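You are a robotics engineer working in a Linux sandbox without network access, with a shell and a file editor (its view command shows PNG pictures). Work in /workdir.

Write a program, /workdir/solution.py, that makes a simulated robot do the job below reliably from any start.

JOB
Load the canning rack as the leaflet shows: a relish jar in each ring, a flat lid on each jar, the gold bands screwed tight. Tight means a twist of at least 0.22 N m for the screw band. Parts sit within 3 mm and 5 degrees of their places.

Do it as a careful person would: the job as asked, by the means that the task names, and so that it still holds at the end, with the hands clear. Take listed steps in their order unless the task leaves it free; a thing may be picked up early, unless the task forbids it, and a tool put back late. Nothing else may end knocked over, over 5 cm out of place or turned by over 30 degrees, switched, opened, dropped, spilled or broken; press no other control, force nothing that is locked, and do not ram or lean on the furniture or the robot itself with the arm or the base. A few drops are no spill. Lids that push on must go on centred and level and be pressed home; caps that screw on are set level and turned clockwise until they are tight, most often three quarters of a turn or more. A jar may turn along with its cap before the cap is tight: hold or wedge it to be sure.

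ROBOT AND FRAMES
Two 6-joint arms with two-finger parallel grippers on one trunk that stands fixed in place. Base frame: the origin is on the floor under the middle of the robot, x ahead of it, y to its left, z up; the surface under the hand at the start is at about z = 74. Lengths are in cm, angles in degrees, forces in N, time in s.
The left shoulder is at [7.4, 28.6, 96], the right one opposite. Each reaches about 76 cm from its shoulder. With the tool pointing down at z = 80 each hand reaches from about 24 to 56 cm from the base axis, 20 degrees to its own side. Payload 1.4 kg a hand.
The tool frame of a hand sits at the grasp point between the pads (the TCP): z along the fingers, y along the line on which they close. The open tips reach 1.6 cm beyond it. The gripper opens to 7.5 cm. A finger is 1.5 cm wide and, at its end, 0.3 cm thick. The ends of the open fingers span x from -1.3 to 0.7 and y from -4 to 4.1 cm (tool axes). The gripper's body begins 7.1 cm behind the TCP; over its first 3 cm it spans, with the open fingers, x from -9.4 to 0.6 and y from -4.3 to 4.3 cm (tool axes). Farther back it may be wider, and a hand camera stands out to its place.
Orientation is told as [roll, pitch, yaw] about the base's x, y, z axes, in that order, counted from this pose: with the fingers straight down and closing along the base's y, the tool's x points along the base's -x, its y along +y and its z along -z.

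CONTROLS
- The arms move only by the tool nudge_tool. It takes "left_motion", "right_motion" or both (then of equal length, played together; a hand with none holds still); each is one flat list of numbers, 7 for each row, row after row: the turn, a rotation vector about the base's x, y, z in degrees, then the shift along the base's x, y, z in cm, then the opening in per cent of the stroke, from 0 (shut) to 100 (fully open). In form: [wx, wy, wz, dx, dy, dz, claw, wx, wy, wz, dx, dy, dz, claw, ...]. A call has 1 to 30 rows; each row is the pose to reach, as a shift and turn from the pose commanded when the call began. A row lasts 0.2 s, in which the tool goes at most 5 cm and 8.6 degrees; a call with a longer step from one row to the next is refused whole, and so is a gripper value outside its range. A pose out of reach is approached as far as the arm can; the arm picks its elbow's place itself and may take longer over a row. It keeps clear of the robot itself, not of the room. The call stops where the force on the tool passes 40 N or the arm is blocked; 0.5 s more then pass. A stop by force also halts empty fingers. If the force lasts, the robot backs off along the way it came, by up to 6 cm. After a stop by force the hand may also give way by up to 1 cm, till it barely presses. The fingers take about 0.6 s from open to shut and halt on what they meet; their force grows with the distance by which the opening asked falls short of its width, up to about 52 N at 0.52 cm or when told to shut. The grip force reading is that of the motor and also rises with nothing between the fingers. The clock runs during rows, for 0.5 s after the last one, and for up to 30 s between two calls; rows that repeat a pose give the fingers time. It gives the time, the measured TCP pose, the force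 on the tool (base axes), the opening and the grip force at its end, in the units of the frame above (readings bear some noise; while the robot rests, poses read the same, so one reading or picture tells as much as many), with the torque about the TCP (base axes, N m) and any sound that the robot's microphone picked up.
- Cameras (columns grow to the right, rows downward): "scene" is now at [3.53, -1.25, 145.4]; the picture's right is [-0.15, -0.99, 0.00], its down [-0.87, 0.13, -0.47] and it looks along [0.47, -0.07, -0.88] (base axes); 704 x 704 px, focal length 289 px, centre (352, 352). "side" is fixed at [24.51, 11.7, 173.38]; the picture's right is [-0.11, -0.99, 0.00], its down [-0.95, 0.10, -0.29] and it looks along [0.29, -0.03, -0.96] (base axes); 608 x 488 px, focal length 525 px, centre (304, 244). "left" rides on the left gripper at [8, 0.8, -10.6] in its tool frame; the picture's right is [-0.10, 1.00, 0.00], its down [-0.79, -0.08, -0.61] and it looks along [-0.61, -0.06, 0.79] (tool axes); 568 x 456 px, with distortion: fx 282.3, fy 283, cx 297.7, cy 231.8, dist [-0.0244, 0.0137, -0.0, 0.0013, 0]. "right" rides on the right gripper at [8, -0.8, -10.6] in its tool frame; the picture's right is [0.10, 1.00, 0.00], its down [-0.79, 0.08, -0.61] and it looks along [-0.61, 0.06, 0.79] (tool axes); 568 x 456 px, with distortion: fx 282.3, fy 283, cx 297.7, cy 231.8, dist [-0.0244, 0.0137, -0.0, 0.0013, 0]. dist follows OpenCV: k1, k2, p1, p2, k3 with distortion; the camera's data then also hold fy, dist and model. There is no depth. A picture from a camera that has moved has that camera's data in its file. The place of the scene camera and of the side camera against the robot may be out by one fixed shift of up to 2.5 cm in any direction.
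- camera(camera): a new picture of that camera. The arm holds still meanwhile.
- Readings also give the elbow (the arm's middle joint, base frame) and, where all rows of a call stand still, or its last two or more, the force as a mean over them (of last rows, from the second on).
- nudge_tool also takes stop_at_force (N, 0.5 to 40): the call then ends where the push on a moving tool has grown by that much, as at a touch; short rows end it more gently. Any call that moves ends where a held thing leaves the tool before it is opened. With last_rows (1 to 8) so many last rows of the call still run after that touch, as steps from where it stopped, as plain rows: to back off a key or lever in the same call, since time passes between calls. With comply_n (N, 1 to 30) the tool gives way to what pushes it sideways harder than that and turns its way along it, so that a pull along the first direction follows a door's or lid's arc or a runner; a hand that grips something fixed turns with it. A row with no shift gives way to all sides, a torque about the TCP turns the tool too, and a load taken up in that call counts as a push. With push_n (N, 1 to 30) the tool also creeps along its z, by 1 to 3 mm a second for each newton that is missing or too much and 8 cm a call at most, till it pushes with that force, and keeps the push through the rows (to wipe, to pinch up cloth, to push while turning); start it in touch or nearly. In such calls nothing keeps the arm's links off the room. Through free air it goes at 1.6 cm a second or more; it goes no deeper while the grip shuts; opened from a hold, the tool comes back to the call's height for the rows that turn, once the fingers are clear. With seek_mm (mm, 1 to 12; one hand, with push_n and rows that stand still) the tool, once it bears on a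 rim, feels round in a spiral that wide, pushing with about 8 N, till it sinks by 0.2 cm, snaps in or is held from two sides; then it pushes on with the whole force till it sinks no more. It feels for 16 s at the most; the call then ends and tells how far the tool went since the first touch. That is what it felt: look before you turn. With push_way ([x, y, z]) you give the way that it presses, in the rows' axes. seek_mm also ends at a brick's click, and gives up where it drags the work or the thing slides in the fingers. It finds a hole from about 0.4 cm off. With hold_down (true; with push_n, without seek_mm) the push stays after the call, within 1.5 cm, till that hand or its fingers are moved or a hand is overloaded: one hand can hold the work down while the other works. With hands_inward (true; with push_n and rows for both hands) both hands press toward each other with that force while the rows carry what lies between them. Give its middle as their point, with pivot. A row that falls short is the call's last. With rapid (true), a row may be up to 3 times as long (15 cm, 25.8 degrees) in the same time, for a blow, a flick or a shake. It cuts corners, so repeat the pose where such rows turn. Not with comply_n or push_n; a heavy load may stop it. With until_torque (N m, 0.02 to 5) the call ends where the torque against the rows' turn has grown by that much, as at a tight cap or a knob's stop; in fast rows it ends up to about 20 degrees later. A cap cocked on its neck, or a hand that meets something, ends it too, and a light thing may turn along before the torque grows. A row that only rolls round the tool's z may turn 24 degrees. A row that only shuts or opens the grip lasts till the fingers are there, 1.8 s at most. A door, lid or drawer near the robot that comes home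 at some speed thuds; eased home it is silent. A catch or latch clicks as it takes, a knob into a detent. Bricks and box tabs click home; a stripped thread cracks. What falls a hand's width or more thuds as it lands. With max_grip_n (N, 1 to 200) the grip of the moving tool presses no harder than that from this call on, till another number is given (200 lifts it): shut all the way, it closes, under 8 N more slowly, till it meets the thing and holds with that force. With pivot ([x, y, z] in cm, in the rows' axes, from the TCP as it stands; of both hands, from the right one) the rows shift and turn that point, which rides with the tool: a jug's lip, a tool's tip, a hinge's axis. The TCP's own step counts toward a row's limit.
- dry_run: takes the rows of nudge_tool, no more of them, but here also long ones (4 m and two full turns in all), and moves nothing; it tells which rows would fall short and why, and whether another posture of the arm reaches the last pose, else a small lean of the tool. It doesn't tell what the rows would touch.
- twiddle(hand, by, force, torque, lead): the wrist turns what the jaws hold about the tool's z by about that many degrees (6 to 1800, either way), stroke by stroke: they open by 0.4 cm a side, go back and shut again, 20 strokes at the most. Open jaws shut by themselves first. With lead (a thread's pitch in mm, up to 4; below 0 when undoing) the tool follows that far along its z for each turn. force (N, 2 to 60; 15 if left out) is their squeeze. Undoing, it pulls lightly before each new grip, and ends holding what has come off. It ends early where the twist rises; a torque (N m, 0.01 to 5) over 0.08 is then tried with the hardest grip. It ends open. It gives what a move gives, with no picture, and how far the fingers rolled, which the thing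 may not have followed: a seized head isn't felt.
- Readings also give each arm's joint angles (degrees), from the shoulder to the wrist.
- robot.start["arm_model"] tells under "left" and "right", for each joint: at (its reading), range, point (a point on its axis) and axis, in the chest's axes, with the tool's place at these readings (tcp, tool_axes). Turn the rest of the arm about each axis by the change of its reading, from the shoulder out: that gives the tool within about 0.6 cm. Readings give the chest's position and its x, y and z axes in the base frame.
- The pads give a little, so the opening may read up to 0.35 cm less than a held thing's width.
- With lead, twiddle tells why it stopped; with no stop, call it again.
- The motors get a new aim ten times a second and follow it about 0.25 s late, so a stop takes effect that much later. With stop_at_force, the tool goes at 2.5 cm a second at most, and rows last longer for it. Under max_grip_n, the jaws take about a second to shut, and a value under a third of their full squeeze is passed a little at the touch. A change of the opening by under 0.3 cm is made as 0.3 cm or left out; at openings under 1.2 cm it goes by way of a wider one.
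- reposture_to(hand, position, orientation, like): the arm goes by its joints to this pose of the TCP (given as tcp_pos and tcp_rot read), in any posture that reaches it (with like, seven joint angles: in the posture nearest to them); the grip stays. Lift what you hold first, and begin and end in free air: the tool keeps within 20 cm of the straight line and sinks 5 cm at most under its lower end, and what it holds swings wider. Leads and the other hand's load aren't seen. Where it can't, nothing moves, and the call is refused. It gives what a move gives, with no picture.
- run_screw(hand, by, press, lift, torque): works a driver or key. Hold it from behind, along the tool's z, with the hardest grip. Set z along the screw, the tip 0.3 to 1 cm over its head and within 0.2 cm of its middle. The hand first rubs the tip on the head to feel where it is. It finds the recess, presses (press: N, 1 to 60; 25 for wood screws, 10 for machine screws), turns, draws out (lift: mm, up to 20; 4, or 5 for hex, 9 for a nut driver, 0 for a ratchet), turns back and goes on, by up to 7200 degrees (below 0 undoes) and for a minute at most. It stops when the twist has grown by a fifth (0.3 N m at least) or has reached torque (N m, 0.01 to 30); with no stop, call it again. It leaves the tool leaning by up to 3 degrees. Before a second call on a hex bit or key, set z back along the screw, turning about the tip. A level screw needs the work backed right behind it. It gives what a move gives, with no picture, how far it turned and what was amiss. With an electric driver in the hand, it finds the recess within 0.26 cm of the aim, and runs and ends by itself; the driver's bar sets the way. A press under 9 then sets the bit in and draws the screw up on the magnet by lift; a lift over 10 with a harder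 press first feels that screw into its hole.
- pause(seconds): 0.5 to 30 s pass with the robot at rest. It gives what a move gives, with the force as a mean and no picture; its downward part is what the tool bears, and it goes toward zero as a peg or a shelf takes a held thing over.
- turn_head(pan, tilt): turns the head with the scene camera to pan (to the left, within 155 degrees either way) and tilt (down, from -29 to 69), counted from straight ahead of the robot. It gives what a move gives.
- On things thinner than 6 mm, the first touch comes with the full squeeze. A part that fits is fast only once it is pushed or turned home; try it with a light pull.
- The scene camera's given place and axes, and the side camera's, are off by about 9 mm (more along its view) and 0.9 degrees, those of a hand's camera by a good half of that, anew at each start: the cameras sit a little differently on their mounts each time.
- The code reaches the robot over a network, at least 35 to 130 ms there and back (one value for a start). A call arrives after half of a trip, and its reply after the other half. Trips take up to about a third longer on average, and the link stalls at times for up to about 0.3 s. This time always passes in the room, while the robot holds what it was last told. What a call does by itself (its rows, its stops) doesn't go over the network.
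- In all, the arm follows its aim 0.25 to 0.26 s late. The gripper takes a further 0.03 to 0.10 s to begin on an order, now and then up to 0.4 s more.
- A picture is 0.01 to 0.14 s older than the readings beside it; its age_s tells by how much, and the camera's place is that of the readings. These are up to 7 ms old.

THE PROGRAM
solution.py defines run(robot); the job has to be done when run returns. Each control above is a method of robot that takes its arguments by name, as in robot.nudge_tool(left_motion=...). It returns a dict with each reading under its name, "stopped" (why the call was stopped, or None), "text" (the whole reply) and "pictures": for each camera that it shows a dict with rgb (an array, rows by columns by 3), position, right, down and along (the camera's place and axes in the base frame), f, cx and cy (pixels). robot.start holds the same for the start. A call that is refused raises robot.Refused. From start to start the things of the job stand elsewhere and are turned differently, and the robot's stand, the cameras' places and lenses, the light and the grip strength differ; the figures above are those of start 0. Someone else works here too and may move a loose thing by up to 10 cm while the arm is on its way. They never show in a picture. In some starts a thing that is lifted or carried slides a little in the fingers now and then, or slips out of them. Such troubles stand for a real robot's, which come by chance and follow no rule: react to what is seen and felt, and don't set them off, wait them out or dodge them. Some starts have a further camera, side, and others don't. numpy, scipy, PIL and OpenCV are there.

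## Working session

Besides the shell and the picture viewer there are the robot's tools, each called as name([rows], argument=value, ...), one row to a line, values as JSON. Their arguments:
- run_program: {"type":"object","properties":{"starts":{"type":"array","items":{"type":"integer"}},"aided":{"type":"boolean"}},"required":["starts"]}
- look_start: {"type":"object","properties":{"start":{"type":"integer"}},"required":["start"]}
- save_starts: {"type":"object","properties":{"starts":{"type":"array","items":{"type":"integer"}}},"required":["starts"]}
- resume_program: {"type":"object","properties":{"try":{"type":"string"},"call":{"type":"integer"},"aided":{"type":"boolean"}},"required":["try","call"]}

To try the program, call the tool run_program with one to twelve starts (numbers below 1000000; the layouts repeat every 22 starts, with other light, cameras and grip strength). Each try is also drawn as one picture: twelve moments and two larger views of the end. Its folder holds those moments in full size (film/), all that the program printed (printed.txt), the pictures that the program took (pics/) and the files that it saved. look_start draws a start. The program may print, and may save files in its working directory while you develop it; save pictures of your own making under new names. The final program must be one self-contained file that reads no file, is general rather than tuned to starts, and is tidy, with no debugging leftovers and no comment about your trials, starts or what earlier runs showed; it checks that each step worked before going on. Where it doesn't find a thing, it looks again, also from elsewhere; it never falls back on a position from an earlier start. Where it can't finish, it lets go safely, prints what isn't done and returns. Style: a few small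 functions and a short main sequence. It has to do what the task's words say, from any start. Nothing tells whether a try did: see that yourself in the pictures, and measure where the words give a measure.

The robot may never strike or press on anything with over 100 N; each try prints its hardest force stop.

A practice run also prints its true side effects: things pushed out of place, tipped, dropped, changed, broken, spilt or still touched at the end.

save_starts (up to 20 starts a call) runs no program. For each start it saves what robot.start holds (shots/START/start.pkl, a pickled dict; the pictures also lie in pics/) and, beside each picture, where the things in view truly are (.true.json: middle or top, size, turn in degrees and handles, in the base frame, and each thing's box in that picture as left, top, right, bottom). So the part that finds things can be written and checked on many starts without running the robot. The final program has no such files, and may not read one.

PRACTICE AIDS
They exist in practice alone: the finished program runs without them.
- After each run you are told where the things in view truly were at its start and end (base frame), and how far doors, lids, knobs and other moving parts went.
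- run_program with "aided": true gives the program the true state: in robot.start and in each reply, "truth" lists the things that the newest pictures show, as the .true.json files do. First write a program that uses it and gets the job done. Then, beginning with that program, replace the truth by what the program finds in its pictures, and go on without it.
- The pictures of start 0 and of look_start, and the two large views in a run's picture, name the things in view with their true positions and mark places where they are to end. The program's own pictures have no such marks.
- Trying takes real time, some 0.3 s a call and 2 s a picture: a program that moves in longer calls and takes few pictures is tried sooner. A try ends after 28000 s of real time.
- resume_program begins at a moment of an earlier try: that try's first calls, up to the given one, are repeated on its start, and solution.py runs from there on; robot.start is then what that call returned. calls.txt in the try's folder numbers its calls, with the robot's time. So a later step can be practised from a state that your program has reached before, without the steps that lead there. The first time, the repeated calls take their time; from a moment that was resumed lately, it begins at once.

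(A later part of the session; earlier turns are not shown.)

View /workdir/view/a.png

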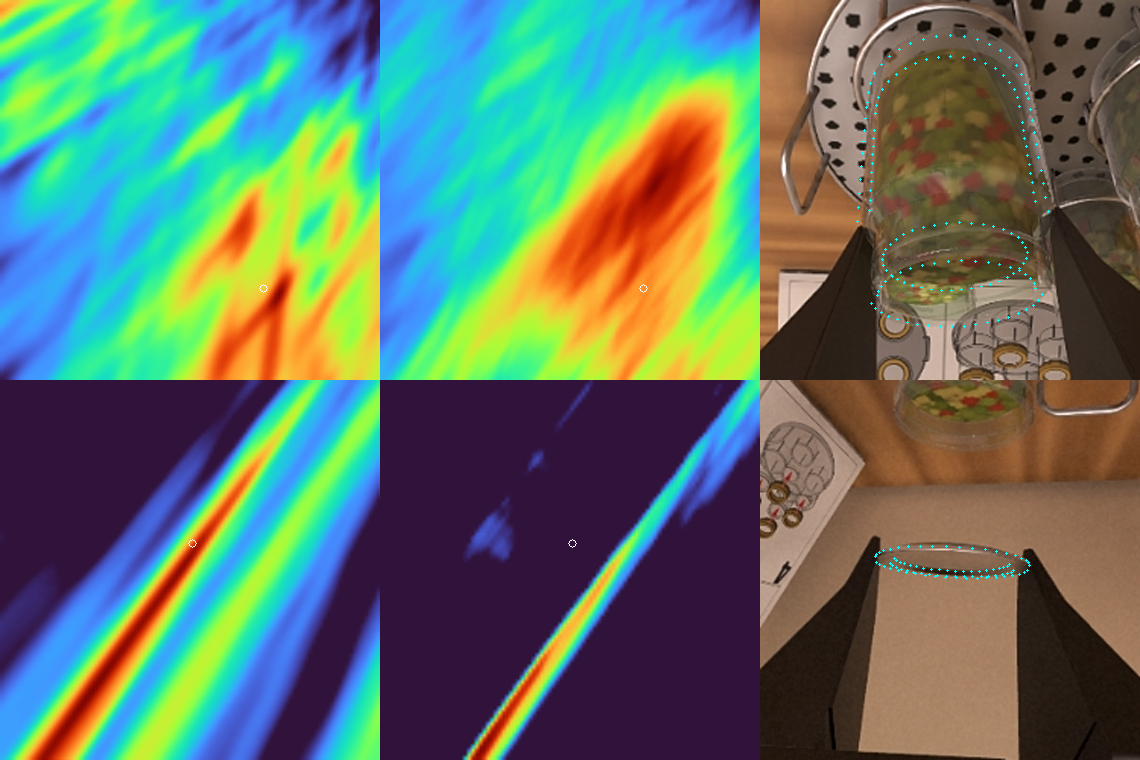

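```bash
cd /workdir; wc -l src/*.py dev/dbg.py; cat src/a_core.py src/b_vision.py
```

```text
  149 src/a_core.py
  139 src/b_vision.py
  102 src/c_rack.py
  152 src/d_arm.py
  125 src/e_bench.py
  167 src/f_plan.py
  407 src/g_skills.py
  102 dev/dbg.py
 1343 total
import collections
import copy
import functools
import itertools

import cv2
import numpy as np
from scipy.ndimage import distance_transform_edt, map_coordinates
from scipy.optimize import least_squares
from scipy.spatial import cKDTree
from scipy.spatial.transform import Rotation, Slerp

TABLE = 74.0
PLATE, PEG = TABLE + 0.8, TABLE + 2.2
DOT_PITCH = 1.4
JAR_WEIGHT = 2.5
RING = np.array([4.78, 4.78, 0])
KINDS = ("jar", "lid", "band")
SIZE = {"rack": (11, 0), "jar": (2.95, 7.8), "lid": (2.55, 0.3), "band": (2.9, 1.4)}
CELLS = np.moveaxis(np.mgrid[0:110, -75:90, TABLE:TABLE + 1][..., 0], 0, -1)
STIFFNESS = np.array([80, 80, 80, 10, 10, 10])
LIMITS = np.array([165, 78, 76, 110])
UP = np.array([0.0, 0.0, 1.0])
DOWN = np.diag([-1.0, 1.0, -1.0])
SIDE = {"left": 1, "right": -1}
MOUNT = {"left": ([8.0, 0.79, -10.68], [-28.46, -31.38, 91.76]),
         "right": ([8.0, -0.79, -10.68], [-30.58, -27.72, 81.09])}
APEX = np.array([0.55, 3.9, 1.55])
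ERROR_SCALE = np.array([1.5, 2.5, 2.5, 2.5, 2.5, 2.5, 3, 3, 3, 0.8, 0.8, 0.6, 0.6, 0.6, 0.6, 0.6, 0.6])


def rot(vector):
    return Rotation.from_rotvec(vector, degrees=True).as_matrix()


def rotvec(matrix):
    return Rotation.from_matrix(matrix).as_rotvec(degrees=True)


def spin(angle):
    return rot(np.multiply.outer(angle, UP))


def aim(heading, pitch):
    """Tool axes with the jaws closing level and the fingers leaning by pitch toward heading."""
    return spin(heading) @ rot([0, -pitch, 0]) @ DOWN


def heading_of(axes):
    return np.degrees(np.arctan2(-axes[0, 1], axes[1, 1]))


def wrap(angle, period=360):
    return (angle + period / 2) % period - period / 2


def span(a, b):
    """Level distance."""
    return np.linalg.norm((a - b)[..., :2], axis=-1)


def forward(side, joints, error=np.zeros(17)):
    """Tool poses for rows of joint angles; error holds joint offsets, sag, base lean and base shift."""
    a = np.atleast_2d(joints)
    lean = np.radians(np.cumsum(a[:, 1:4], axis=1) - [0, 13.76, 0])
    levers = np.cumsum((np.sin(lean) * [0.46, 0.44, 0.42])[:, ::-1], axis=1)[:, ::-1]
    a = a + error[:6] + np.pad((levers - [0.7, 0.5, 0.1]) * error[6:9], ((0, 0), (1, 2)))
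    axes = rot([error[9], error[10], 0])
    point = np.array([6, 30 * side, 96]) + error[11:14]
    x, y, z = np.eye(3)
    links = ((z, 0, [2, 0, 0]), (y, 0, [0, 0, 26.4]), (y, 90, [24.5, 0, 6]), (y, 90, [0, 0, -7.4]),
             (x, 0, [0, 0, 0]), (z, 0, [-4.4, 0, -16.63]))
    for angle, (axis, zero, link) in zip(a.T, links):
        axes = axes @ rot(np.outer(angle - zero, axis))
        point = point + axes @ link
    return point, axes @ DOWN


def inverse(side, point, axes):
    """Joint angles for tool poses, and how far (cm) the arm is from being fully stretched."""
    wrist = point + axes @ [-4.4, 0, -16.63] - [6, 30 * side, 96]
    swing = np.degrees(np.arctan2(wrist[..., 1], wrist[..., 0]))
    lean, tip, roll = Rotation.from_matrix(spin(-swing) @ axes @ DOWN).as_euler("YXZ").T
    x = np.hypot(wrist[..., 0], wrist[..., 1]) - 2 + 7.4 * np.sin(lean)
    z = wrist[..., 2] + 7.4 * np.cos(lean)
    bend = np.arccos(np.clip((x * x + z * z - 26.4 ** 2 - 25.224 ** 2) / (2 * 26.4 * 25.224), -1, 1))
    shoulder = np.degrees(np.arctan2(x, z) - np.arctan2(25.224 * np.sin(bend), 26.4 + 25.224 * np.cos(bend)))
    elbow = np.degrees(bend) + 13.76
    joints = [swing, shoulder, elbow, np.degrees(lean) + 180 - shoulder - elbow, np.degrees(tip), np.degrees(roll)]
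    return np.stack(joints, axis=-1), 51.624 - np.hypot(x, z)


class View:
    """A picture and the pose of its camera."""

    def __init__(self, picture):
        self.rgb = picture["rgb"].astype(np.float32)
        self.point = np.array(picture["position"], float)
        self.axes = Rotation.from_matrix(np.array([picture[k] for k in ("right", "down", "along")]).T).as_matrix()
        self.lens = np.array([[picture["f"], 0, picture["cx"]], [0, picture.get("fy", picture["f"]), picture["cy"]],
                              [0, 0, 1.0]])
        self.dist = np.array(picture.get("dist", np.zeros(5)), float)

    def logs(self):
        return np.log(cv2.GaussianBlur(self.rgb, (0, 0), 0.7) + 8).transpose(2, 0, 1)

    def marks(self):
        return colour_marks(self.logs)

    def edges(self):
        return edge_marks(self.logs)

    def project(self, points):
        local = (points - self.point) @ self.axes
        xy = local[..., :2] / np.maximum(local[..., 2:], np.linalg.norm(local, axis=-1, keepdims=True) / 8)
        r2 = np.minimum((xy ** 2).sum(-1, keepdims=True), 4)
        k1, k2, _, p2, _ = self.dist
        xy = xy * (1 + k1 * r2 + k2 * r2 ** 2 + 2 * p2 * xy[..., :1]) + r2 * [p2, 0]
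        return xy * np.diag(self.lens)[:2] + self.lens[:2, 2]

    def shows(self, points):
        pixels = self.project(points)
        return ((pixels > 0) & (pixels < self.rgb.shape[1::-1])).all(-1)

    def rays(self, pixels):
        xy = cv2.undistortPoints(np.reshape(pixels, (-1, 1, 2)).astype(float), self.lens, self.dist)[:, 0]
        return np.c_[xy, np.ones(len(xy))] @ self.axes.T

    def on_level(self, pixels, z):
        rays = self.rays(pixels)
        return self.point + rays * (z - self.point[2]) / np.minimum(rays[:, 2:], -1e-3)

    def sample(self, image, points):
        return lookup(image, self.project(points))


def lookup(image, pixels):
    """Image values at rows of pixels; NaN outside the picture."""
    uv = np.clip(pixels, -9, 9999).astype(np.float32).reshape(-1, pixels.shape[-2], 2)
    values = cv2.remap(image, uv[..., 0], uv[..., 1], cv2.INTER_LINEAR, borderValue=(np.nan,) * 4)
    return values.reshape(pixels.shape[:-1] + image.shape[2:])


def circle(count):
    angle = np.linspace(0, 2 * np.pi, count, endpoint=False)
    return np.c_[np.cos(angle), np.sin(angle), np.zeros(count)]


# ---------------------------------------------------------------- finding the parts

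# Stretches of each outline: where, radius, height, and whether the kind's colour lies inside (1) or outside (-1).
OUTLINES = {
    "jar": [("far", 2.16, 6.6, 1), ("sides", 2.61, (1.5, 5), 1), ("near", 2.6, 0.75, 0.4), ("far", 2.48, 7.8, 0),
            ("near", 2.16, 6.62, 0), ("near", 2.25, 7.77, 0), ("sides", 2.95, (0.5, 5.5), 0), ("near", 2.92, 0.2, 0)],
    "lid": [("far", 2.55, 0.3, 1), ("near", 2.55, 0.2, 1), ("far", 2.08, 0.33, 0), ("far", 1.94, 0.14, 0)],
    "band": [("far", 2.8, 1.38, 1), ("near", 2.9, 0, 1), ("near", 2.08, 1.38, -1), ("far", 2.05, 1.38, 0),
             ("near", 2.85, 1.35, 0)],
    "rack": [("far", 10.95, 0, 1), ("near", 10.95, 0, 1)]}
COLOUR = {"jar": 0, "band": 1, "lid": 2, "rack": 2}
LEAST = {"jar": 0.38, "band": 0.33, "lid": 0.55, "rack": 0.42}
SHARP = {"jar": 0.25, "band": 0.35, "lid": 0.35}


def colour_marks(logs):
    """Per pixel, how much it looks like relish, like gold and like bare metal or paper."""
    red, green, blue = logs
    bright = np.percentile(red, 90)
    lit = (red > bright - 0.7) & (red < 5.54)
    tint = green - 0.61 * red - 0.39 * blue
    tint -= np.median(tint[lit])
    warmth = red - blue - min(np.percentile((red - blue)[lit], 3), 0.25)
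    gold = np.clip(tint / 0.22, 0, 1) * np.clip((red - green - 0.12) / 0.12, 0, 1)
    relish = np.clip(abs(tint) / 0.15, 0, 1) * np.clip(1 - 2 * gold * (warmth > 1), 0, 1)
    shine = cv2.morphologyEx(blue, cv2.MORPH_CLOSE, np.ones((5, 5))) - bright
    pale = np.clip((0.36 - warmth) / 0.2, 0, 1) * np.clip((shine + 0.9) / 0.35, 0, 1)
    return np.dstack([relish, gold, pale]).astype(np.float32)


def edge_marks(logs):
    """Per pixel, how much an edge stands out from its surroundings, with twice the angle of its normal."""
    tones = np.dstack([logs[1], 1.5 * (logs[0] - logs[2])])
    slopes = (cv2.Sobel(tones, -1, 1, 0) + 1j * cv2.Sobel(tones, -1, 0, 1)) / 8
    size = np.linalg.norm(slopes, axis=2) + 1e-6
    edges = (slopes ** 2).sum(2) / size / (0.4 * size + cv2.GaussianBlur(size, (0, 0), 2.5) + 0.012)
    return np.dstack([edges.real, edges.imag]).astype(np.float32)


def astride(view, stretch, centres, reach):
    """Pixels just inside and just outside one stretch of an outline, stood at each centre."""
    part, radius, height, _ = stretch
    step, toward = np.linspace(-1, 1, 20), view.point - centres
    tangent = np.arccos(np.minimum(radius / span(view.point, centres), 0.9))[:, None]
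    angle = {"near": 1.4 * step, "far": np.pi + 1.55 * step, "sides": tangent * np.sign(step)}[part]
    angle = np.arctan2(toward[:, 1:2], toward[:, :1]) + angle
    outward = np.stack([np.cos(angle), np.sin(angle), 0 * angle], axis=-1)
    points = centres[:, None] + outward * radius + UP * np.interp(abs(step), [0, 1], np.broadcast_to(height, 2))[:, None]
    normal = np.cross(UP if part == "sides" else np.cross(UP, outward), points - view.point)
    normal *= np.sign((normal * outward).sum(-1, keepdims=True)) / np.linalg.norm(normal, axis=-1, keepdims=True)
    return view.project(points - reach * normal), view.project(points + reach * normal)


def presence(view, kind, centres):
    """How fully the colour of a kind fills its outline and stops there."""
    colour, total = np.ascontiguousarray(view.marks[..., COLOUR[kind]]), 0
    for stretch in OUTLINES[kind]:
        if stretch[3]:
            inner, outer = astride(view, stretch, centres, np.sign(stretch[3]) * (0.9 if kind == "rack" else 0.45))
            fill = lookup(colour, inner) - (1.7 if COLOUR[kind] == 2 else 1) * lookup(colour, outer)
            total += abs(stretch[3]) * np.nan_to_num(fill).mean(1)
    return total / sum(abs(stretch[3]) for stretch in OUTLINES[kind])


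def match(view, kind, centres, blur=0):
    """How well the edges of the picture run along the outline of a kind."""
    edges, total = cv2.GaussianBlur(view.edges, (0, 0), blur) if blur else view.edges, 0
    for stretch in OUTLINES[kind]:
        inner, outer = astride(view, stretch, centres, 0.01)
        normal = (outer - inner) @ [1, 1j]
        total += np.nan_to_num((lookup(edges, inner / 2 + outer / 2) @ [1, -1j] * (normal / abs(normal)) ** 2).real).mean(1)
    return total / len(OUTLINES[kind])


def grid(centre, radius, step, axes=np.eye(3)):
    offsets = np.mgrid[-radius:radius + 1e-6:step, -radius:radius + 1e-6:step, 0:1].reshape(3, -1).T
    return centre + offsets[np.linalg.norm(offsets, axis=1) < radius + 1e-6] @ axes


def likeness(view, kind, centres):
    """A forgiving score for a kind standing at each centre."""
    return match(view, kind, centres, 1.3) + 0.5 * presence(view, kind, centres)


def fit(view, kind, guess, radius, doubt=0.3):
    """The foot of a part within radius of guess, whose height is in doubt by so much, and how clearly it shows."""
    centres = grid(guess, radius, 0.15)
    best = centres[np.argmax(likeness(view, kind, centres))]
    ray = (best - view.point) / np.linalg.norm(best - view.point)
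    across = np.cross(ray, UP) / np.linalg.norm(ray[:2])
    steps = np.mgrid[-2:3, -2:3, -2:3].reshape(3, -1).T @ [3 * ray, across, np.cross(ray, across)]
    for step, blur in ((0.08, 1), (0.05, 0.7), (0.03, 0), (0.02, 0)):
        centres = best + steps * step
        scores = match(view, kind, centres, blur) - 0.01 * (((centres - guess) / [radius, radius, doubt]) ** 2).sum(1)
        weights = np.exp((scores - scores.max()) / 0.005)
        best = weights @ centres / weights.sum()
    return best, match(view, kind, best[None])[0]


def blank(view, foot, radius, height):
    """Takes the pixels of an upright cylinder out of the view's marks."""
    outline = view.project(foot + np.vstack([circle(16) * radius + UP * z for z in (0, height)]))
    for marks in (view.marks, view.edges):
        cv2.fillConvexPoly(marks, cv2.convexHull(outline.astype(np.int32)), (0, 0, 0))


def spot(view, kind, centres, count):
    """Up to count places where a kind shows, clearest first; each is blanked once it is found."""
    found, centres, judge = [], centres[view.shows(centres)], likeness if kind == "lid" else presence
    while len(found) < count and len(centres):
        scores = np.concatenate([judge(view, kind, some) for some in np.array_split(centres, len(centres) // 4000 + 1)])
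        if scores.max() < LEAST[kind]:
            break
        best = centres[np.argmax(scores)]
        found.append(best if kind == "rack" else fit(view, kind, best, 0.8, 0.03)[0])
        blank(view, best, SIZE[kind][0], min(SIZE[kind][1], 6))
        centres = centres[(scores > LEAST[kind] / 2) & (span(centres, best) > 4.5)]
    return found


def read_table(view, centre):
    """Cells of the table that show wood, paper, and paper that stands up; the rack at centre tells what white is."""
    red, _, blue = np.log(cv2.GaussianBlur(view.rgb, (0, 0), 1) + 8).transpose(2, 0, 1)
    warmth = view.sample(red - blue, CELLS) - np.percentile(view.sample(red - blue, grid(centre, 9, 0.5)), 30)
    away = span(CELLS, centre)
    brown = warmth > 0.78 * np.nanpercentile(warmth[abs(away - 15) < 2], 70)
    white = (warmth < 0.23) & (view.sample(red, CELLS) > np.percentile(red, 90) - 0.8) & (away > 13)
    wood, paper, standing = np.zeros((3, *away.shape), np.uint8)
    for mask in (brown, white):
        solid = cv2.morphologyEx(mask.astype(np.uint8), cv2.MORPH_OPEN, np.ones((3, 3)))
        for contour in cv2.findContours(solid, cv2.RETR_EXTERNAL, cv2.CHAIN_APPROX_NONE)[0]:
            if cv2.contourArea(contour) > 300:
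                upright = mask is white and CELLS[contour[:, 0, 1], 0, 0].max() > 85
                cv2.fillPoly(standing if upright else paper if mask is white else wood, [contour], 1)
                if upright:
                    cv2.fillConvexPoly(standing, cv2.convexHull(contour), 1)
    return wood > 0, paper + standing > 0, standing > 0
```

```bash
cd /workdir; cat src/c_rack.py src/d_arm.py src/e_bench.py
```

```text
# ---------------------------------------------------------------- the rack and the fingers as landmarks

def largest_blob(mask):
    _, labels, stats, _ = cv2.connectedComponentsWithStats(mask.astype(np.uint8))
    return np.nonzero(labels == 1 + np.argmax(stats[1:, 4]))


def finger_apexes(red):
    """Pixels of the two open fingertips, dark against a bright background."""
    red = cv2.GaussianBlur(red, (0, 0), 0.7)
    apexes = []
    for left, lean in ((170, 0.35), (320, -0.45)):
        area = red[150:300, left:left + 120]
        level = 0.65 * np.percentile(area[-30:], 20) + 0.35 * np.median(area[:50])
        v, u = largest_blob(cv2.morphologyEx((area < level).astype(np.uint8), cv2.MORPH_OPEN, np.ones((3, 3))))
        top = np.argmin(v - lean * u)
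        u, v = u[top] + left, v[top] + 150
        zoom = cv2.resize(red[v - 8:v + 9, u - 8:u + 9], None, fx=8, fy=8, interpolation=cv2.INTER_CUBIC)
        b, a = largest_blob(zoom < np.percentile(zoom, [8, 60]).mean())
        end = b - lean * a < (b - lean * a).min() + 16
        apexes.append([u - 8.5 + (a[end].mean() + 0.5) / 8, v - 8.5 + (b[end].mean() + 0.5) / 8])
    return np.array(apexes)


def dark_dots(view):
    grey = cv2.GaussianBlur(view.rgb.mean(2), (0, 0), 0.6)
    paper = cv2.morphologyEx(grey, cv2.MORPH_CLOSE, cv2.getStructuringElement(cv2.MORPH_ELLIPSE, (17, 17)))
    _, _, stats, centres = cv2.connectedComponentsWithStats((grey < 0.55 * paper).astype(np.uint8))
    width, height, area = stats[:, 2:].T
    round_ = (area > 0.45 * width * height) & (np.maximum(width, height) < 2.8 * np.minimum(width, height))
    return centres[(area >= 4) & (area < 260) & round_]


def index_dots(flat):
    """Whole lattice indices of the plate's dots, grown outward from a regular patch."""
    gaps, near = cKDTree(flat).query(flat, 5)
    pitch = np.median(gaps[:, 1:3])
    steps = (flat[near[:, 1:]] - flat[:, None]) @ [1, 1j]
    regular = abs(abs(steps) / pitch - 1) < 0.15
    turn = np.angle((steps[regular] ** 4).sum()) / 4
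    seeds = flat[regular.all(1)]
    if not len(seeds) or not 0.7 < pitch / DOT_PITCH < 1.4:
        return None
    seed = seeds[np.argmin(np.linalg.norm(seeds - seeds.mean(0), axis=1))]
    index = (flat - seed) @ spin(np.degrees(turn))[:2, :2] / pitch
    for radius, slack in ((2.3, 0.25), (3.5, 0.25), (5, 0.2), (7, 0.2), (10, 0.15), (20, 0.13), (20, 0.13)):
        whole = np.round(index)
        keep = (np.linalg.norm(index - whole, axis=1) < slack) & (np.linalg.norm(whole, axis=1) < radius)
        warp = cv2.findHomography(flat[keep], whole[keep])[0] if keep.sum() > 5 else None
        if warp is None:
            return None
        index = cv2.perspectiveTransform(flat[None], warp)[0]
    return whole, keep, seed, np.degrees(turn)


def fit_camera(view, points, pixels):
    point, axes = view.point, view.axes

    def misses(change):
        view.point, view.axes = point + change[:3], rot(change[3:]) @ axes
        return (view.project(points) - pixels).ravel()

    return np.median(abs(misses(least_squares(misses, np.zeros(6), loss="soft_l1", f_scale=0.5).x)))


def sight_rack(view, centre, yaw):
    """The camera's pose in the frame of the rack, from the dots and the rim of its plate, or None."""
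    pixels = dark_dots(view)
    flat = view.on_level(pixels, PLATE)[:, :2]
    near = np.linalg.norm(flat - centre[:2], axis=1) < 16
    lattice = index_dots(flat[near]) if near.sum() > 25 else None
    if lattice is None or lattice[1].sum() < 25:
        return None
    whole, keep, seed, turn = lattice
    frame = spin(yaw + wrap(turn - yaw, 90))
    dots = np.c_[whole[keep] * DOT_PITCH, np.zeros(keep.sum())] @ spin(turn).T @ frame
    local = copy.copy(view)
    local.point, local.axes = (view.point - [*seed, PLATE]) @ frame, frame.T @ view.axes
    fit_camera(local, dots, pixels[near][keep])
    red, blue = view.rgb[..., 0], view.rgb[..., 2]
    warmth = np.where(red > 60, (red - blue) / (red + blue + 20), np.nan)
    middles = (np.mgrid[-7:8, -7:8, 0:1].reshape(3, -1).T + np.round(dots.mean(0) / DOT_PITCH)) * DOT_PITCH
    inner, outer = (local.sample(warmth, middles[:, None] + circle(90) * radius) for radius in (10.5, 11.3))
    stray = (np.linalg.norm(dots - middles[:, None], axis=2) > 11).sum(1)
    middle = middles[np.argmax(np.nansum(np.clip(outer - inner, -0.2, 0.2), axis=1) - 0.2 * stray)]
    local.point = local.point - middle
    inside = np.linalg.norm(dots - middle, axis=1) < 10
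    if inside.sum() < 20 or fit_camera(local, (dots - middle)[inside], pixels[near][keep][inside]) > 0.6:
        return None
    return local.point, local.axes


def handle_marks(view, centre, yaw):
    """How clearly a picture shows the bars of the handles toward yaw and opposite it, grey against the wood."""
    warmth = np.log(view.rgb[..., 0] + 8) - np.log(view.rgb[..., 2] + 8)
    bars = centre + np.array([[(x, y, 4.3) for y in np.linspace(-2, 2, 12)] for x in (11.25, -11.25)]) @ spin(yaw).T
    across = np.cross(spin(yaw)[:, 1], bars - view.point)
    across /= np.linalg.norm(across, axis=-1, keepdims=True)
    bar, *sides = (view.sample(warmth, bars + across * shift) for shift in (0, 0.45, -0.45))
    return np.nansum(np.clip(np.minimum(*sides) - bar, 0, 1))


# ---------------------------------------------------------------- the arms

class Trouble(Exception):
    """A step did not go as planned."""


class Arm:
    """One arm, addressed in true poses: its readings are corrected by a model fitted to its camera's views."""

    def __init__(self, robot, name):
        self.robot, self.name, self.side = robot, name, SIDE[name]
        self.shoulder = np.array([6.0, 30 * self.side, 96])
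        self.error, self.mount = np.zeros(17), np.array(MOUNT[name][0])
        self.claw, self.load, self.sightings = 100, None, []
        self.take(robot.start)
        self.sent, self.goal, self.trim = self.read, self.pose, np.zeros(6)

    def take(self, reply):
        axes = Rotation.from_euler("xyz", reply[self.name + "_tcp_rot"], degrees=True).as_matrix() @ DOWN
        self.read = np.array(reply[self.name + "_tcp_pos"]), axes
        self.width = reply[self.name + "_grip_width"]
        self.twist = reply[self.name + "_moment"][2]
        self.reply = reply

    @property
    def pose(self):
        return self.to_true(*self.read)

    def bearing(self, point):
        return np.degrees(np.arctan2(point[..., 1] - self.shoulder[1], point[..., 0] - self.shoulder[0]))

    def to_true(self, point, axes):
        joints, _ = inverse(self.side, point, axes)
        (plain,), (plain_axes,) = forward(self.side, joints)
        (true,), (true_axes,) = forward(self.side, joints, self.error)
        return true + point - plain, true_axes @ plain_axes.T @ axes

    def to_read(self, point, axes):
        read, read_axes = point, axes
        for _ in range(4):
            true, true_axes = self.to_true(read, read_axes)
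            read, read_axes = read + point - true, axes @ true_axes.T @ read_axes
        return read, read_axes

    def pressing(self, point, axes, force):
        """The pose to command so that the soft joints hold the tool at this pose and press it down with force."""
        joints, _ = inverse(self.side, point, axes)
        points, turned = forward(self.side, joints + np.vstack([np.zeros(6), np.eye(6) * 0.01]))
        torques = force * (points[0, 2] - points[1:, 2]) / 100 / np.radians(0.01)
        (bent,), (bent_axes,) = forward(self.side, joints + np.degrees(torques / STIFFNESS))
        return point + bent - points[0], bent_axes @ turned[0].T @ axes

    def look(self):
        view = View(self.robot.camera(camera=self.name)["pictures"][self.name])
        axes = view.axes @ rot(MOUNT[self.name][1]).T
        view.read = view.point - axes @ MOUNT[self.name][0], axes
        return self.locate(view)

    def locate(self, view):
        view.tool = point, axes = self.to_true(*view.read)
        view.point = point + axes @ self.mount
        view.axes = axes @ rot(self.error[14:]) @ rot(MOUNT[self.name][1])
        return view

    def find_mount(self, views):
        """Places the camera on the hand from where the open fingertips appear."""
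        view = self.locate(views[0])
        rays = view.rays(finger_apexes(np.max([v.rgb[..., 0] for v in views], axis=0))) @ view.tool[1]
        rays /= np.linalg.norm(rays[:, ::2], axis=1, keepdims=True)
        self.mount = APEX * [1, 0, 1] - rays.mean(0) * 2 * APEX[1] / (rays[1, 1] - rays[0, 1])

    def send(self, poses, **options):
        """Plays read poses as rows."""
        for first in range(0, len(poses), 30):
            point, axes = self.sent
            rows = [[*rotvec(a @ axes.T), *(p - point), self.claw] for p, a in poses[first:first + 30]]
            self.take(self.robot.nudge_tool(**{self.name + "_motion": np.ravel(rows).tolist()}, **options))
            self.sent = poses[first + len(rows) - 1]
            short = "out of reach" in self.reply["text"] and np.linalg.norm(self.read[0] - self.sent[0]) > 2.5
            if self.reply["stopped"] or short:
                self.sent, self.goal, self.trim = self.read, self.pose, np.zeros(6)
                raise Trouble(f"the {self.name} arm stopped: {self.reply['stopped'] or 'out of reach'}")

    def follow(self, path, speed=10, rest=1, press=0):
        """An eased move through true poses at about speed cm/s."""
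        self.goal = path[-1]
        press -= JAR_WEIGHT if self.load and self.load[0] == "jar" else 0
        path = [self.to_read(*pose) for pose in path]
        path = [self.sent] + [self.pressing(p + self.trim[:3], rot(self.trim[3:]) @ a, press) for p, a in path]
        points, turns = np.array([p for p, _ in path]), Rotation.from_matrix([a for _, a in path])
        times = np.maximum(np.linalg.norm(np.diff(points, axis=0), axis=1) / speed, (turns[1:] * turns[:-1].inv()).magnitude() / 0.68)
        times = np.r_[0, np.cumsum(times + 1e-4)]
        steps = np.minimum(np.arange(1, 400) / 3, 1)
        count = np.searchsorted([np.minimum(steps[:n], steps[:n][::-1]).sum() for n in range(400)], times[-1] / 0.2)
        shares = np.cumsum(np.minimum(steps[:count], steps[:count][::-1]))
        moments = np.r_[shares / shares[-1], [1] * rest] * times[-1]
        rows = np.array([np.interp(moments, times, column) for column in points.T]).T
        self.send(list(zip(rows, Slerp(times, turns)(moments).as_matrix())))

    def move(self, point, axes=None, **options):
        self.follow([(point, self.goal[1] if axes is None else axes)], **options)

    def rise(self, height, **options):
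        self.move(self.goal[0] + UP * height, **options)

    def jaws(self, claw, force=200):
        self.claw = claw
        self.send([self.sent] * (2 if claw else 5), max_grip_n=force)

    def settle(self, within=0.06):
        """Takes out what friction and load leave between the goal and the readings."""
        target, target_axes = self.to_read(*self.goal)
        for _ in range(4):
            miss = np.r_[target - self.read[0], rotvec(target_axes @ self.read[1].T)]
            if np.linalg.norm(miss[:3]) < within and np.linalg.norm(miss[3:]) < 10 * within:
                break
            if np.linalg.norm(self.trim[:3] + miss[:3]) > 3:
                raise Trouble(f"something holds the {self.name} hand back")
            self.trim += 0.8 * miss
            self.send([(self.sent[0] + 0.8 * miss[:3], rot(0.8 * miss[3:]) @ self.sent[1])] * 2)

    def reaches(self, points, axes):
        """How many cm of stretch the arm has to spare at these poses; below zero where it cannot take them."""
        joints, _ = inverse(self.side, points, axes)
        plain, plain_axes = forward(self.side, joints)
        true, true_axes = forward(self.side, joints, self.error)
        joints, slack = inverse(self.side, points + plain - true, plain_axes @ true_axes.transpose(0, 2, 1) @ axes)
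        return np.minimum(slack - 0.3, (LIMITS - abs(joints[:, 2:])).min(1) / 4)


def calibrate(arms, centre):
    """Fits the errors of the arms to their sightings of the rack; returns its centre, its turn and each misfit."""
    def misfits(values):
        rows = []
        for arm, error in zip(arms, values[3:].reshape(-1, 17) * ERROR_SCALE):
            reads, read_axes, places, frames = map(np.array, zip(*arm.sightings))
            points, axes = forward(arm.side, inverse(arm.side, reads, read_axes)[0], error)
            racks = axes @ rot(error[14:]) @ rot(MOUNT[arm.name][1]) @ frames.transpose(0, 2, 1)
            middles = points + axes @ arm.mount - np.einsum("nij,nj->ni", racks, places)
            turns = rotvec(spin(-values[2]) @ racks)
            rows.append(np.c_[(middles - [*values[:2], PLATE]) / 0.08, turns / 0.2])
        return np.vstack(rows)

    _, axes, _, frame = arms[0].sightings[0]
    start = np.r_[centre[:2], heading_of(axes @ rot(MOUNT[arms[0].name][1]) @ frame.T), np.zeros(17 * len(arms))]
    values = least_squares(lambda v: np.r_[misfits(v).ravel(), v[3:]], start, loss="soft_l1", f_scale=2).x
    for arm, error in zip(arms, values[3:].reshape(-1, 17) * ERROR_SCALE):
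        arm.error = error
        arm.goal = arm.to_true(*arm.sent)
    return np.array([*values[:2], PLATE]), values[2], np.linalg.norm(misfits(values), axis=1)


# ---------------------------------------------------------------- what stands where

def chain(corners, gap):
    """Points at most gap apart along a polyline."""
    corners = np.array(corners, float)
    return np.vstack([np.linspace(a, b, int(np.linalg.norm(b - a) / gap) + 1, endpoint=False)
                      for a, b in zip(corners, corners[1:])] + [corners[-1:]])


def depth_in_hull(points):
    """For each cell of the table, how far it lies inside the hull of the points; below zero outside."""
    hull = np.zeros(CELLS.shape[:2], np.uint8)
    cv2.fillConvexPoly(hull, cv2.convexHull(np.round(points - CELLS[0, 0])[:, 1::-1].astype(np.int32)), 1)
    return distance_transform_edt(hull) - distance_transform_edt(hull == 0)


@functools.lru_cache
def hand_balls(claw):
    """Balls (x, y, z, radius) in the tool's frame that outline the hand."""
    x, z = chain([(0.7, -6.6), (0.65, 1.5), (-0.4, 1.5), (-1.5, 0), (-3, -2), (-4.3, -3.3), (-8.6, -5), (-8.6, -6.6)], 1).T
    inner = np.full_like(x, claw * 0.0375)
    fingers = [np.c_[x, side * y, z, 0 * x] for side in (1, -1) for y in (inner, inner + np.interp(z, [-6, 1.5], [2, 0.3]))]
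    body = chain([(x, y, -7.8, 0.7) for x, y in ((-0.1, 3.6), (-8.7, 3.6), (-8.7, -3.6), (-0.1, -3.6), (-0.1, 3.6))], 1.5)
    wrist = chain([(-4.4, 0, -10.5, 3), (-4.4, 0, -16.6, 4), (-4.4, 0, -24, 4)], 3)
    return np.vstack([*fingers, body, wrist, chain([(-1.5, 0, -12.2, 0.9), (7, 0, -11.8, 0.9)], 1.5), [(8.8, 0, -11.7, 1.9)]])


class Bench:
    """The rack, how far each ring has got (0 empty to 4 tight), the loose parts and the room for the hands."""

    def __init__(self, view, centre, yaw=0.0):
        self.centre, self.yaw, self.home = centre, yaw, None
        self.held = [0, 0, 0, 0]
        self.loose = {kind: [] for kind in KINDS}
        self.pegs, self.ghosts, self.seen = [], [], list(centre + circle(12) * 9)
        self.wood, self.paper, self.standing = read_table(view, centre)
        self.map_room()

    def ring(self, index):
        return self.centre + spin(self.yaw + 90 * index) @ RING

    def handle(self, end):
        return self.centre + spin(self.yaw + end) @ [10.9, 0, 0]

    def moved(self, centre, yaw):
        other = copy.copy(self)
        other.centre, other.yaw = centre, yaw
        return other

    def wanted(self, kind):
        return sum(stage <= KINDS.index(kind) for stage in self.held)

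    def sight(self, view):
        """Takes the rack's pose from a hand's picture, if that shows enough of the plate."""
        seen = sight_rack(view, self.centre, self.yaw)
        if seen:
            frame = view.axes @ seen[1].T
            self.centre, self.yaw = view.point - frame @ seen[0], heading_of(frame)
        return seen

    def map_room(self):
        """For each cell, how much free table lies round it, and how much room a hand has above it."""
        self.seen += sum(self.loose.values(), [])
        wood, robot = list(CELLS[self.wood]), [(x, y, 0) for x in (0, 32) for y in (42, -42)]
        self.table = np.minimum(depth_in_hull(self.seen + wood), distance_transform_edt(~self.paper) - 20 * self.paper)
        self.room = np.minimum(np.maximum(depth_in_hull(wood + robot) - 1.2, 5.3 + depth_in_hull(self.seen + robot)),
                               distance_transform_edt(~self.standing))

    def posts(self, skip=None):
        """Upright cylinders (x, y, radius, top) around all that stands about, but for the part at skip."""
        parts = [(*foot[:2], SIZE[kind][0], foot[2] + SIZE[kind][1]) for kind in KINDS for foot in self.loose[kind]]
        parts += [(*self.ring(i)[:2], 2.95, PLATE + 7.7 + 0.15 * stage) for i, stage in enumerate(self.held) if stage]
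        parts = [part for part in parts if skip is None or np.hypot(*(skip[:2] - part[:2])) > 2]
        handles = [self.handle(end) + spin(self.yaw) @ (0, y, 0) for end in (0, 180) for y in (-1.8, -0.6, 0.6, 1.8)]
        return np.array(parts + [(*self.centre[:2], 11, PLATE + 0.2), (-986, 0, 1000, 89.5)]
                        + [(*self.ring(i)[:2], 3.5, PLATE + 2.9) for i in range(4)]
                        + [(*point[:2], 0.7, PLATE + 4.5) for point in handles]
                        + [(*peg[:2], *size) for peg in self.pegs + self.loose["lid"] if peg[2] > PEG - 1
                           for size in ((5, TABLE + 1.3), (1.5, PEG))])

    def gaps(self, points, axes, balls, skip=None):
        """For each pose and ball: its distance beside and above each post, and its distance to the room's bounds."""
        centres = points[:, None] + balls[:, :3] @ np.swapaxes(axes, -1, -2)
        x, y, radius, top = self.posts(skip).T
        beside = np.hypot(centres[..., :1] - x, centres[..., 1:2] - y) - radius
        room = map_coordinates(self.room, np.moveaxis(centres - CELLS[0, 0], -1, 0)[:2], order=1)
        return beside, centres[..., 2:] - top, np.minimum(room, np.where(balls[:, 3], centres[..., 2] - TABLE, 9))

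    def clearance(self, points, axes, claw, skip=None):
        """How far the hand stays from everything at each pose."""
        balls = hand_balls(claw)
        beside, above, room = self.gaps(points, axes, balls, skip)
        gap = np.where((beside > 0) & (above > 0), np.hypot(beside, above), np.maximum(beside, above)).min(-1)
        return (np.minimum(gap, room) - balls[:, 3]).min(1)

    def nearest_free(self, arm, point, axes):
        """The place nearest to point, on its level, that the hand can take with these axes."""
        points = grid(point, 36, 1.5)
        points = points[arm.reaches(points, np.broadcast_to(axes, (len(points), 3, 3))) > 1.5]
        for place in points[np.argsort(np.linalg.norm(points - point, axis=1))]:
            if self.clearance(place[None], axes, 100)[0] > 1.2:
                return place
        raise Trouble("no room for the hand")


def travel(arm, bench, point, axes, **options):
    """Takes the hand to a pose: up, across no higher than needed to clear everything, and down."""
    start, start_axes = arm.goal
    headings = [arm.bearing(p) + wrap(heading_of(a @ DOWN) - arm.bearing(p)) for p, a in (arm.goal, (point, axes))]
    shares = np.linspace(0, 1, int(max(np.linalg.norm(point - start) / 1.5, abs(headings[1] - headings[0]) / 8)) + 2)
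    leans = Rotation.from_matrix([spin(-headings[0]) @ start_axes, spin(-headings[1]) @ axes])
    turns = spin(np.interp(shares, [0, 1], headings)) @ Slerp([0, 1], leans)(shares).as_matrix()
    points = start + np.outer(shares, point - start)
    balls = hand_balls(arm.claw or 80)
    if arm.load:
        kind, foot, plan = arm.load
        balls = np.vstack([balls, np.c_[foot + circle(12) * SIZE[kind][0] @ aim(0, plan.pitch), np.zeros(12)]])
    beside, above, _ = bench.gaps(points, turns, balls)
    lifts = np.where(beside < balls[:, 3:] + 1.5, balls[:, 3:] + 2.2 - above, 0).max((1, 2))
    apart = np.maximum(abs(np.subtract.outer(*[np.arange(len(shares))] * 2)) - 1, 0)
    points[:, 2] = np.maximum(points[:, 2], np.where(lifts > 0, points[:, 2] + lifts - 1.5 * apart, 0).max(1))
    arm.trim = np.zeros(6)
    arm.follow([*zip(points, turns), (point, axes)], **{"speed": 10 if arm.load else 18, **options})
```

```bash
cd /workdir; cat src/f_plan.py
```

```text
# ---------------------------------------------------------------- choosing grips

Grip = collections.namedtuple("Grip", "pad height claw force width")
Plan = collections.namedtuple("Plan", "cost arm grip pitch heading")
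BODY = Grip((-0.2, 0, 0.7), 4.7, 100, 200, 5.82)
NECK = Grip((-0.2, 0, 1.3), 7.15, 96, 200, 5.3)
LID = Grip((0.25, 0, 1.25), 0.15, 84, 16, 5.05)
RIM = Grip((0.1, 0, 1.0), 0.1, 88, 16, 5.05)
BAND = Grip((0.2, 0, 1.1), 0.8, 94, 36, 5.7)
HOLD = Grip((-0.3, 0, 1.45), 4.7, 94, 28, 5.82)
TURN = Grip((-0.2, 0, 1.3), 1.0, 92, 200, 5.7)
HANDLE = Grip((-0.3, 0, 0.9), 2.6, 94, 200, 4.9)
GRIPS = {"jar": (BODY, NECK), "lid": (LID,), "band": (BAND,)}
SEAT = {"jar": 0, "lid": 7.65, "band": 6.7}
PITCHES = np.array([8, 15, 20, 25, 30, 35, 40, 45, 49, 53, 58, 63, 68, 72, 75])
SWINGS = np.arange(-100, 101, 10)
FACING_PITCHES = ((54, 51), (58, 46), (58, 54), (63, 40))
PARK = np.array([25.0, 40, 101])
STAND_OFF, HOVER, TWEAK = 4.5, 5.0, 6


def hand_at(foot, grip, axes):
    return foot + UP * grip.height - axes @ grip.pad


def efforts(arm, bench, foot, grip, headings, pitch, hover=0):
    """For each heading, how awkward it is to hold a part there; infinite where the hand cannot."""
    axes = aim(headings, pitch)
    points = hand_at(foot, grip, axes)
    before = points + UP * hover if hover else points - axes[..., 2] * STAND_OFF
    spare = np.minimum(arm.reaches(points, axes), arm.reaches(before, axes))
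    spare[span(points - 10 * axes[..., 2], PARK * [1, -arm.side, 1]) < 22] = 0
    gap = np.zeros(len(points))
    if spare.max() > 0:
        gap[spare > 0] = bench.clearance(points[spare > 0], axes[spare > 0], grip.claw, foot)
    cost = 0.012 * abs(wrap(headings - arm.bearing(foot))) + 0.05 * abs(pitch - 20)
    return np.where(gap > 0.3, cost + 5 * np.maximum(1.5 - gap, 0) + 0.7 * np.maximum(2.5 - spare, 0), np.inf)


def ways_to_hold(arms, bench, foot, grips, hover=0):
    """The easiest heading for each arm, grip and pitch that can hold a part at foot."""
    plans = {}
    for arm, grip, pitch in itertools.product(arms, grips, PITCHES):
        costs = efforts(arm, bench, foot, grip, arm.bearing(foot) + SWINGS, pitch, hover) + 4 * (grip is NECK)
        if np.isfinite(costs.min()):
            plans[arm, grip, pitch] = Plan(costs.min(), arm, grip, pitch, arm.bearing(foot) + SWINGS[np.argmin(costs)])
    return plans


def stroke(arm, bench, foot, pitch):
    """The headings, clockwise, of the longest stroke by which this arm can turn about the top of a jar."""
    headings = arm.bearing(foot) + np.arange(90, -91, -5)
    costs = efforts(arm, bench, foot, BAND, headings, pitch)
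    runs = [[heading for heading, _ in run] for good, run in
            itertools.groupby(zip(headings, costs), lambda pair: np.isfinite(pair[1])) if good]
    return max(runs, key=len, default=[])


def ways_to_seat(arms, bench, kind, ring):
    foot = bench.ring(ring) + UP * SEAT[kind]
    plans = {key: plan for key, plan in ways_to_hold(arms, bench, foot, GRIPS[kind][:1], HOVER).items() if plan.pitch <= 45}
    if kind == "jar":
        return plans
    strokes = {key: stroke(plan.arm, bench, foot, plan.pitch) for key, plan in plans.items()}
    return {key: plans[key]._replace(cost=plans[key].cost + 30 / len(headings), heading=headings[0])
            for key, headings in strokes.items() if len(headings) > 6}


def cheapest(plans):
    return min(plans, key=lambda plan: plan.cost, default=Plan(np.inf, *[None] * 4))


def easiest_pair(picks, seats):
    """The cost, pick and seating of the easiest way that keeps one grip for both."""
    pairs = [(picks[key].cost + seats[key].cost, picks[key], seats[key]) for key in picks if key in seats]
    return min(pairs, key=lambda pair: pair[0], default=(np.inf, cheapest(picks.values()), None))


def next_move(arms, bench, kind):
    """A loose part, how to pick it up and the ring it is for, hardest ring first."""
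    picks = [ways_to_hold(arms, bench, foot, GRIPS[kind]) for foot in bench.loose[kind]]
    seats = {ring: ways_to_seat(arms, bench, kind, ring) for ring in range(4) if bench.held[ring] == KINDS.index(kind)}
    for ring in sorted(seats, key=lambda ring: -cheapest(seats[ring].values()).cost):
        pairs = [easiest_pair(plans, seats[ring]) for plans in picks]
        index = np.argmin([pair[0] for pair in pairs])
        if pairs[index][2]:
            return index, pairs[index][1], ring
    index = np.argmin([cheapest(plans.values()).cost for plans in picks])
    if not picks[index]:
        raise Trouble(f"no hand can get at a {kind}")
    return index, cheapest(picks[index].values()), ring


def plan_for(arm, bench, kind, foot, ring):
    """How this arm picks a part up and seats it; no seating if the part has to be brought nearer first."""
    picks = ways_to_hold([arm], bench, foot, GRIPS[kind])
    if not picks:
        raise Trouble(f"the {arm.name} hand cannot get at the {kind}")
    return easiest_pair(picks, ways_to_seat([arm], bench, kind, ring))[1:]


def free_spot(bench, kind, pick):
    """A clear place on the table, within easy reach, where the hand can set down what it holds, and its heading."""
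    spots = CELLS[::3, ::3][bench.table[::3, ::3] > 6]
    posts = bench.posts()
    spots = spots[(span(spots[:, None], posts[:, :3]) - posts[:, 2]).min(1) > SIZE[kind][0] + 1.5]
    spots = spots[span(spots, pick.arm.goal[0]) < 30]
    ways = []
    for spot in spots:
        headings = pick.arm.bearing(spot) + SWINGS[5:-5]
        costs = efforts(pick.arm, bench, spot, pick.grip, headings, pick.pitch)
        away = abs(span(spot, pick.arm.shoulder) - 52) + 0.3 * span(spot, pick.arm.goal[0])
        ways.append((costs.min() + 0.3 * away, spot, headings[np.argmin(costs)]))
    cost, spot, heading = min(ways, key=lambda way: way[0], default=(np.inf, None, None))
    if np.isinf(cost):
        raise Trouble(f"no free place for the {kind}")
    return spot, heading


def way_to_tighten(arms, bench, ring):
    """How one hand can hold a jar while the other, facing it, turns the band: a plan for each."""
    foot, ways = bench.ring(ring), []
    for (holder, turner), (low, high) in itertools.product((arms, arms[::-1]), FACING_PITCHES):
        headings = -90 * holder.side + np.arange(-72, 73, 6)
        costs = efforts(holder, bench, foot, HOLD, headings, low) + np.max(
            [efforts(turner, bench, foot + UP * SEAT["band"], TURN, headings + 180 + turn, high) for turn in (TWEAK, -TWEAK)], 0)
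        best = np.argmin(costs)
        ways.append((Plan(costs[best], holder, HOLD, low, headings[best]), Plan(0, turner, TURN, high, headings[best] + 180)))
    return min(ways, key=lambda way: way[0].cost)


def place_to_tighten(arms, bench, ring):
    """The nearest pose of the rack at which both hands get at this ring with ease."""
    spots = CELLS[::2, ::2][(bench.table[::2, ::2] > 11) | (span(CELLS[::2, ::2], bench.centre) < 1.5)]
    spots = [spot + UP * (PLATE - TABLE) for spot in spots if all(span(spot, peg) > 16.5 for peg in bench.pegs)]
    moves = itertools.product(spots, range(-165, 181, 15))
    for spot, turn in sorted(moves, key=lambda move: span(move[0], bench.centre) + 0.1 * abs(move[1])):
        moved = bench.moved(spot, bench.yaw + turn)
        near, far = sorted(span(moved.ring(ring), arm.shoulder) for arm in arms)
        if near + far < 117 and far < 68 and way_to_tighten(arms, moved, ring)[0].cost < 8:
            return spot, moved.yaw
    raise Trouble("no place where both hands reach the jar")


def route_to(bench, centre, yaw):
    """The bench at each step of sliding the rack to a pose, round the peg board."""
    turn = wrap(yaw - bench.yaw)
    shares = np.linspace(0, 1, int(max(span(centre, bench.centre) / 2, abs(turn) / 8)) + 2)
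    points = bench.centre + np.outer(shares, centre - bench.centre) * [1, 1, 0]
    for peg in bench.pegs * 8:
        points[1:-1] += (points[1:-1] - peg) * [1, 1, 0] * np.maximum(17 / span(points[1:-1], peg) - 1, 0)[:, None]
    return [bench.moved(point, bench.yaw + share * turn) for point, share in zip(points, shares)]


def way_to_slide(arms, route):
    """The grip on a handle that takes the rack farthest along a route: its plan, the handle and the stretch done."""
    ways = []
    for arm, end, facing, pitch in itertools.product(arms, (0, 180), (0, 180), (0, 10, 20, 33)):
        costs = [efforts(arm, stop, stop.handle(end), HANDLE, np.array([stop.yaw + end + facing]), pitch)[0] for stop in route]
        steps = np.argmax(np.r_[np.isinf(costs), True])
        if steps > 1:
            ways.append((Plan(max(costs[:steps]) - 10 * steps, arm, HANDLE, pitch, route[0].yaw + end + facing), end, route[:steps]))
    if not ways:
        raise Trouble("no hand can slide the rack")
    return min(ways, key=lambda way: way[0].cost)
```

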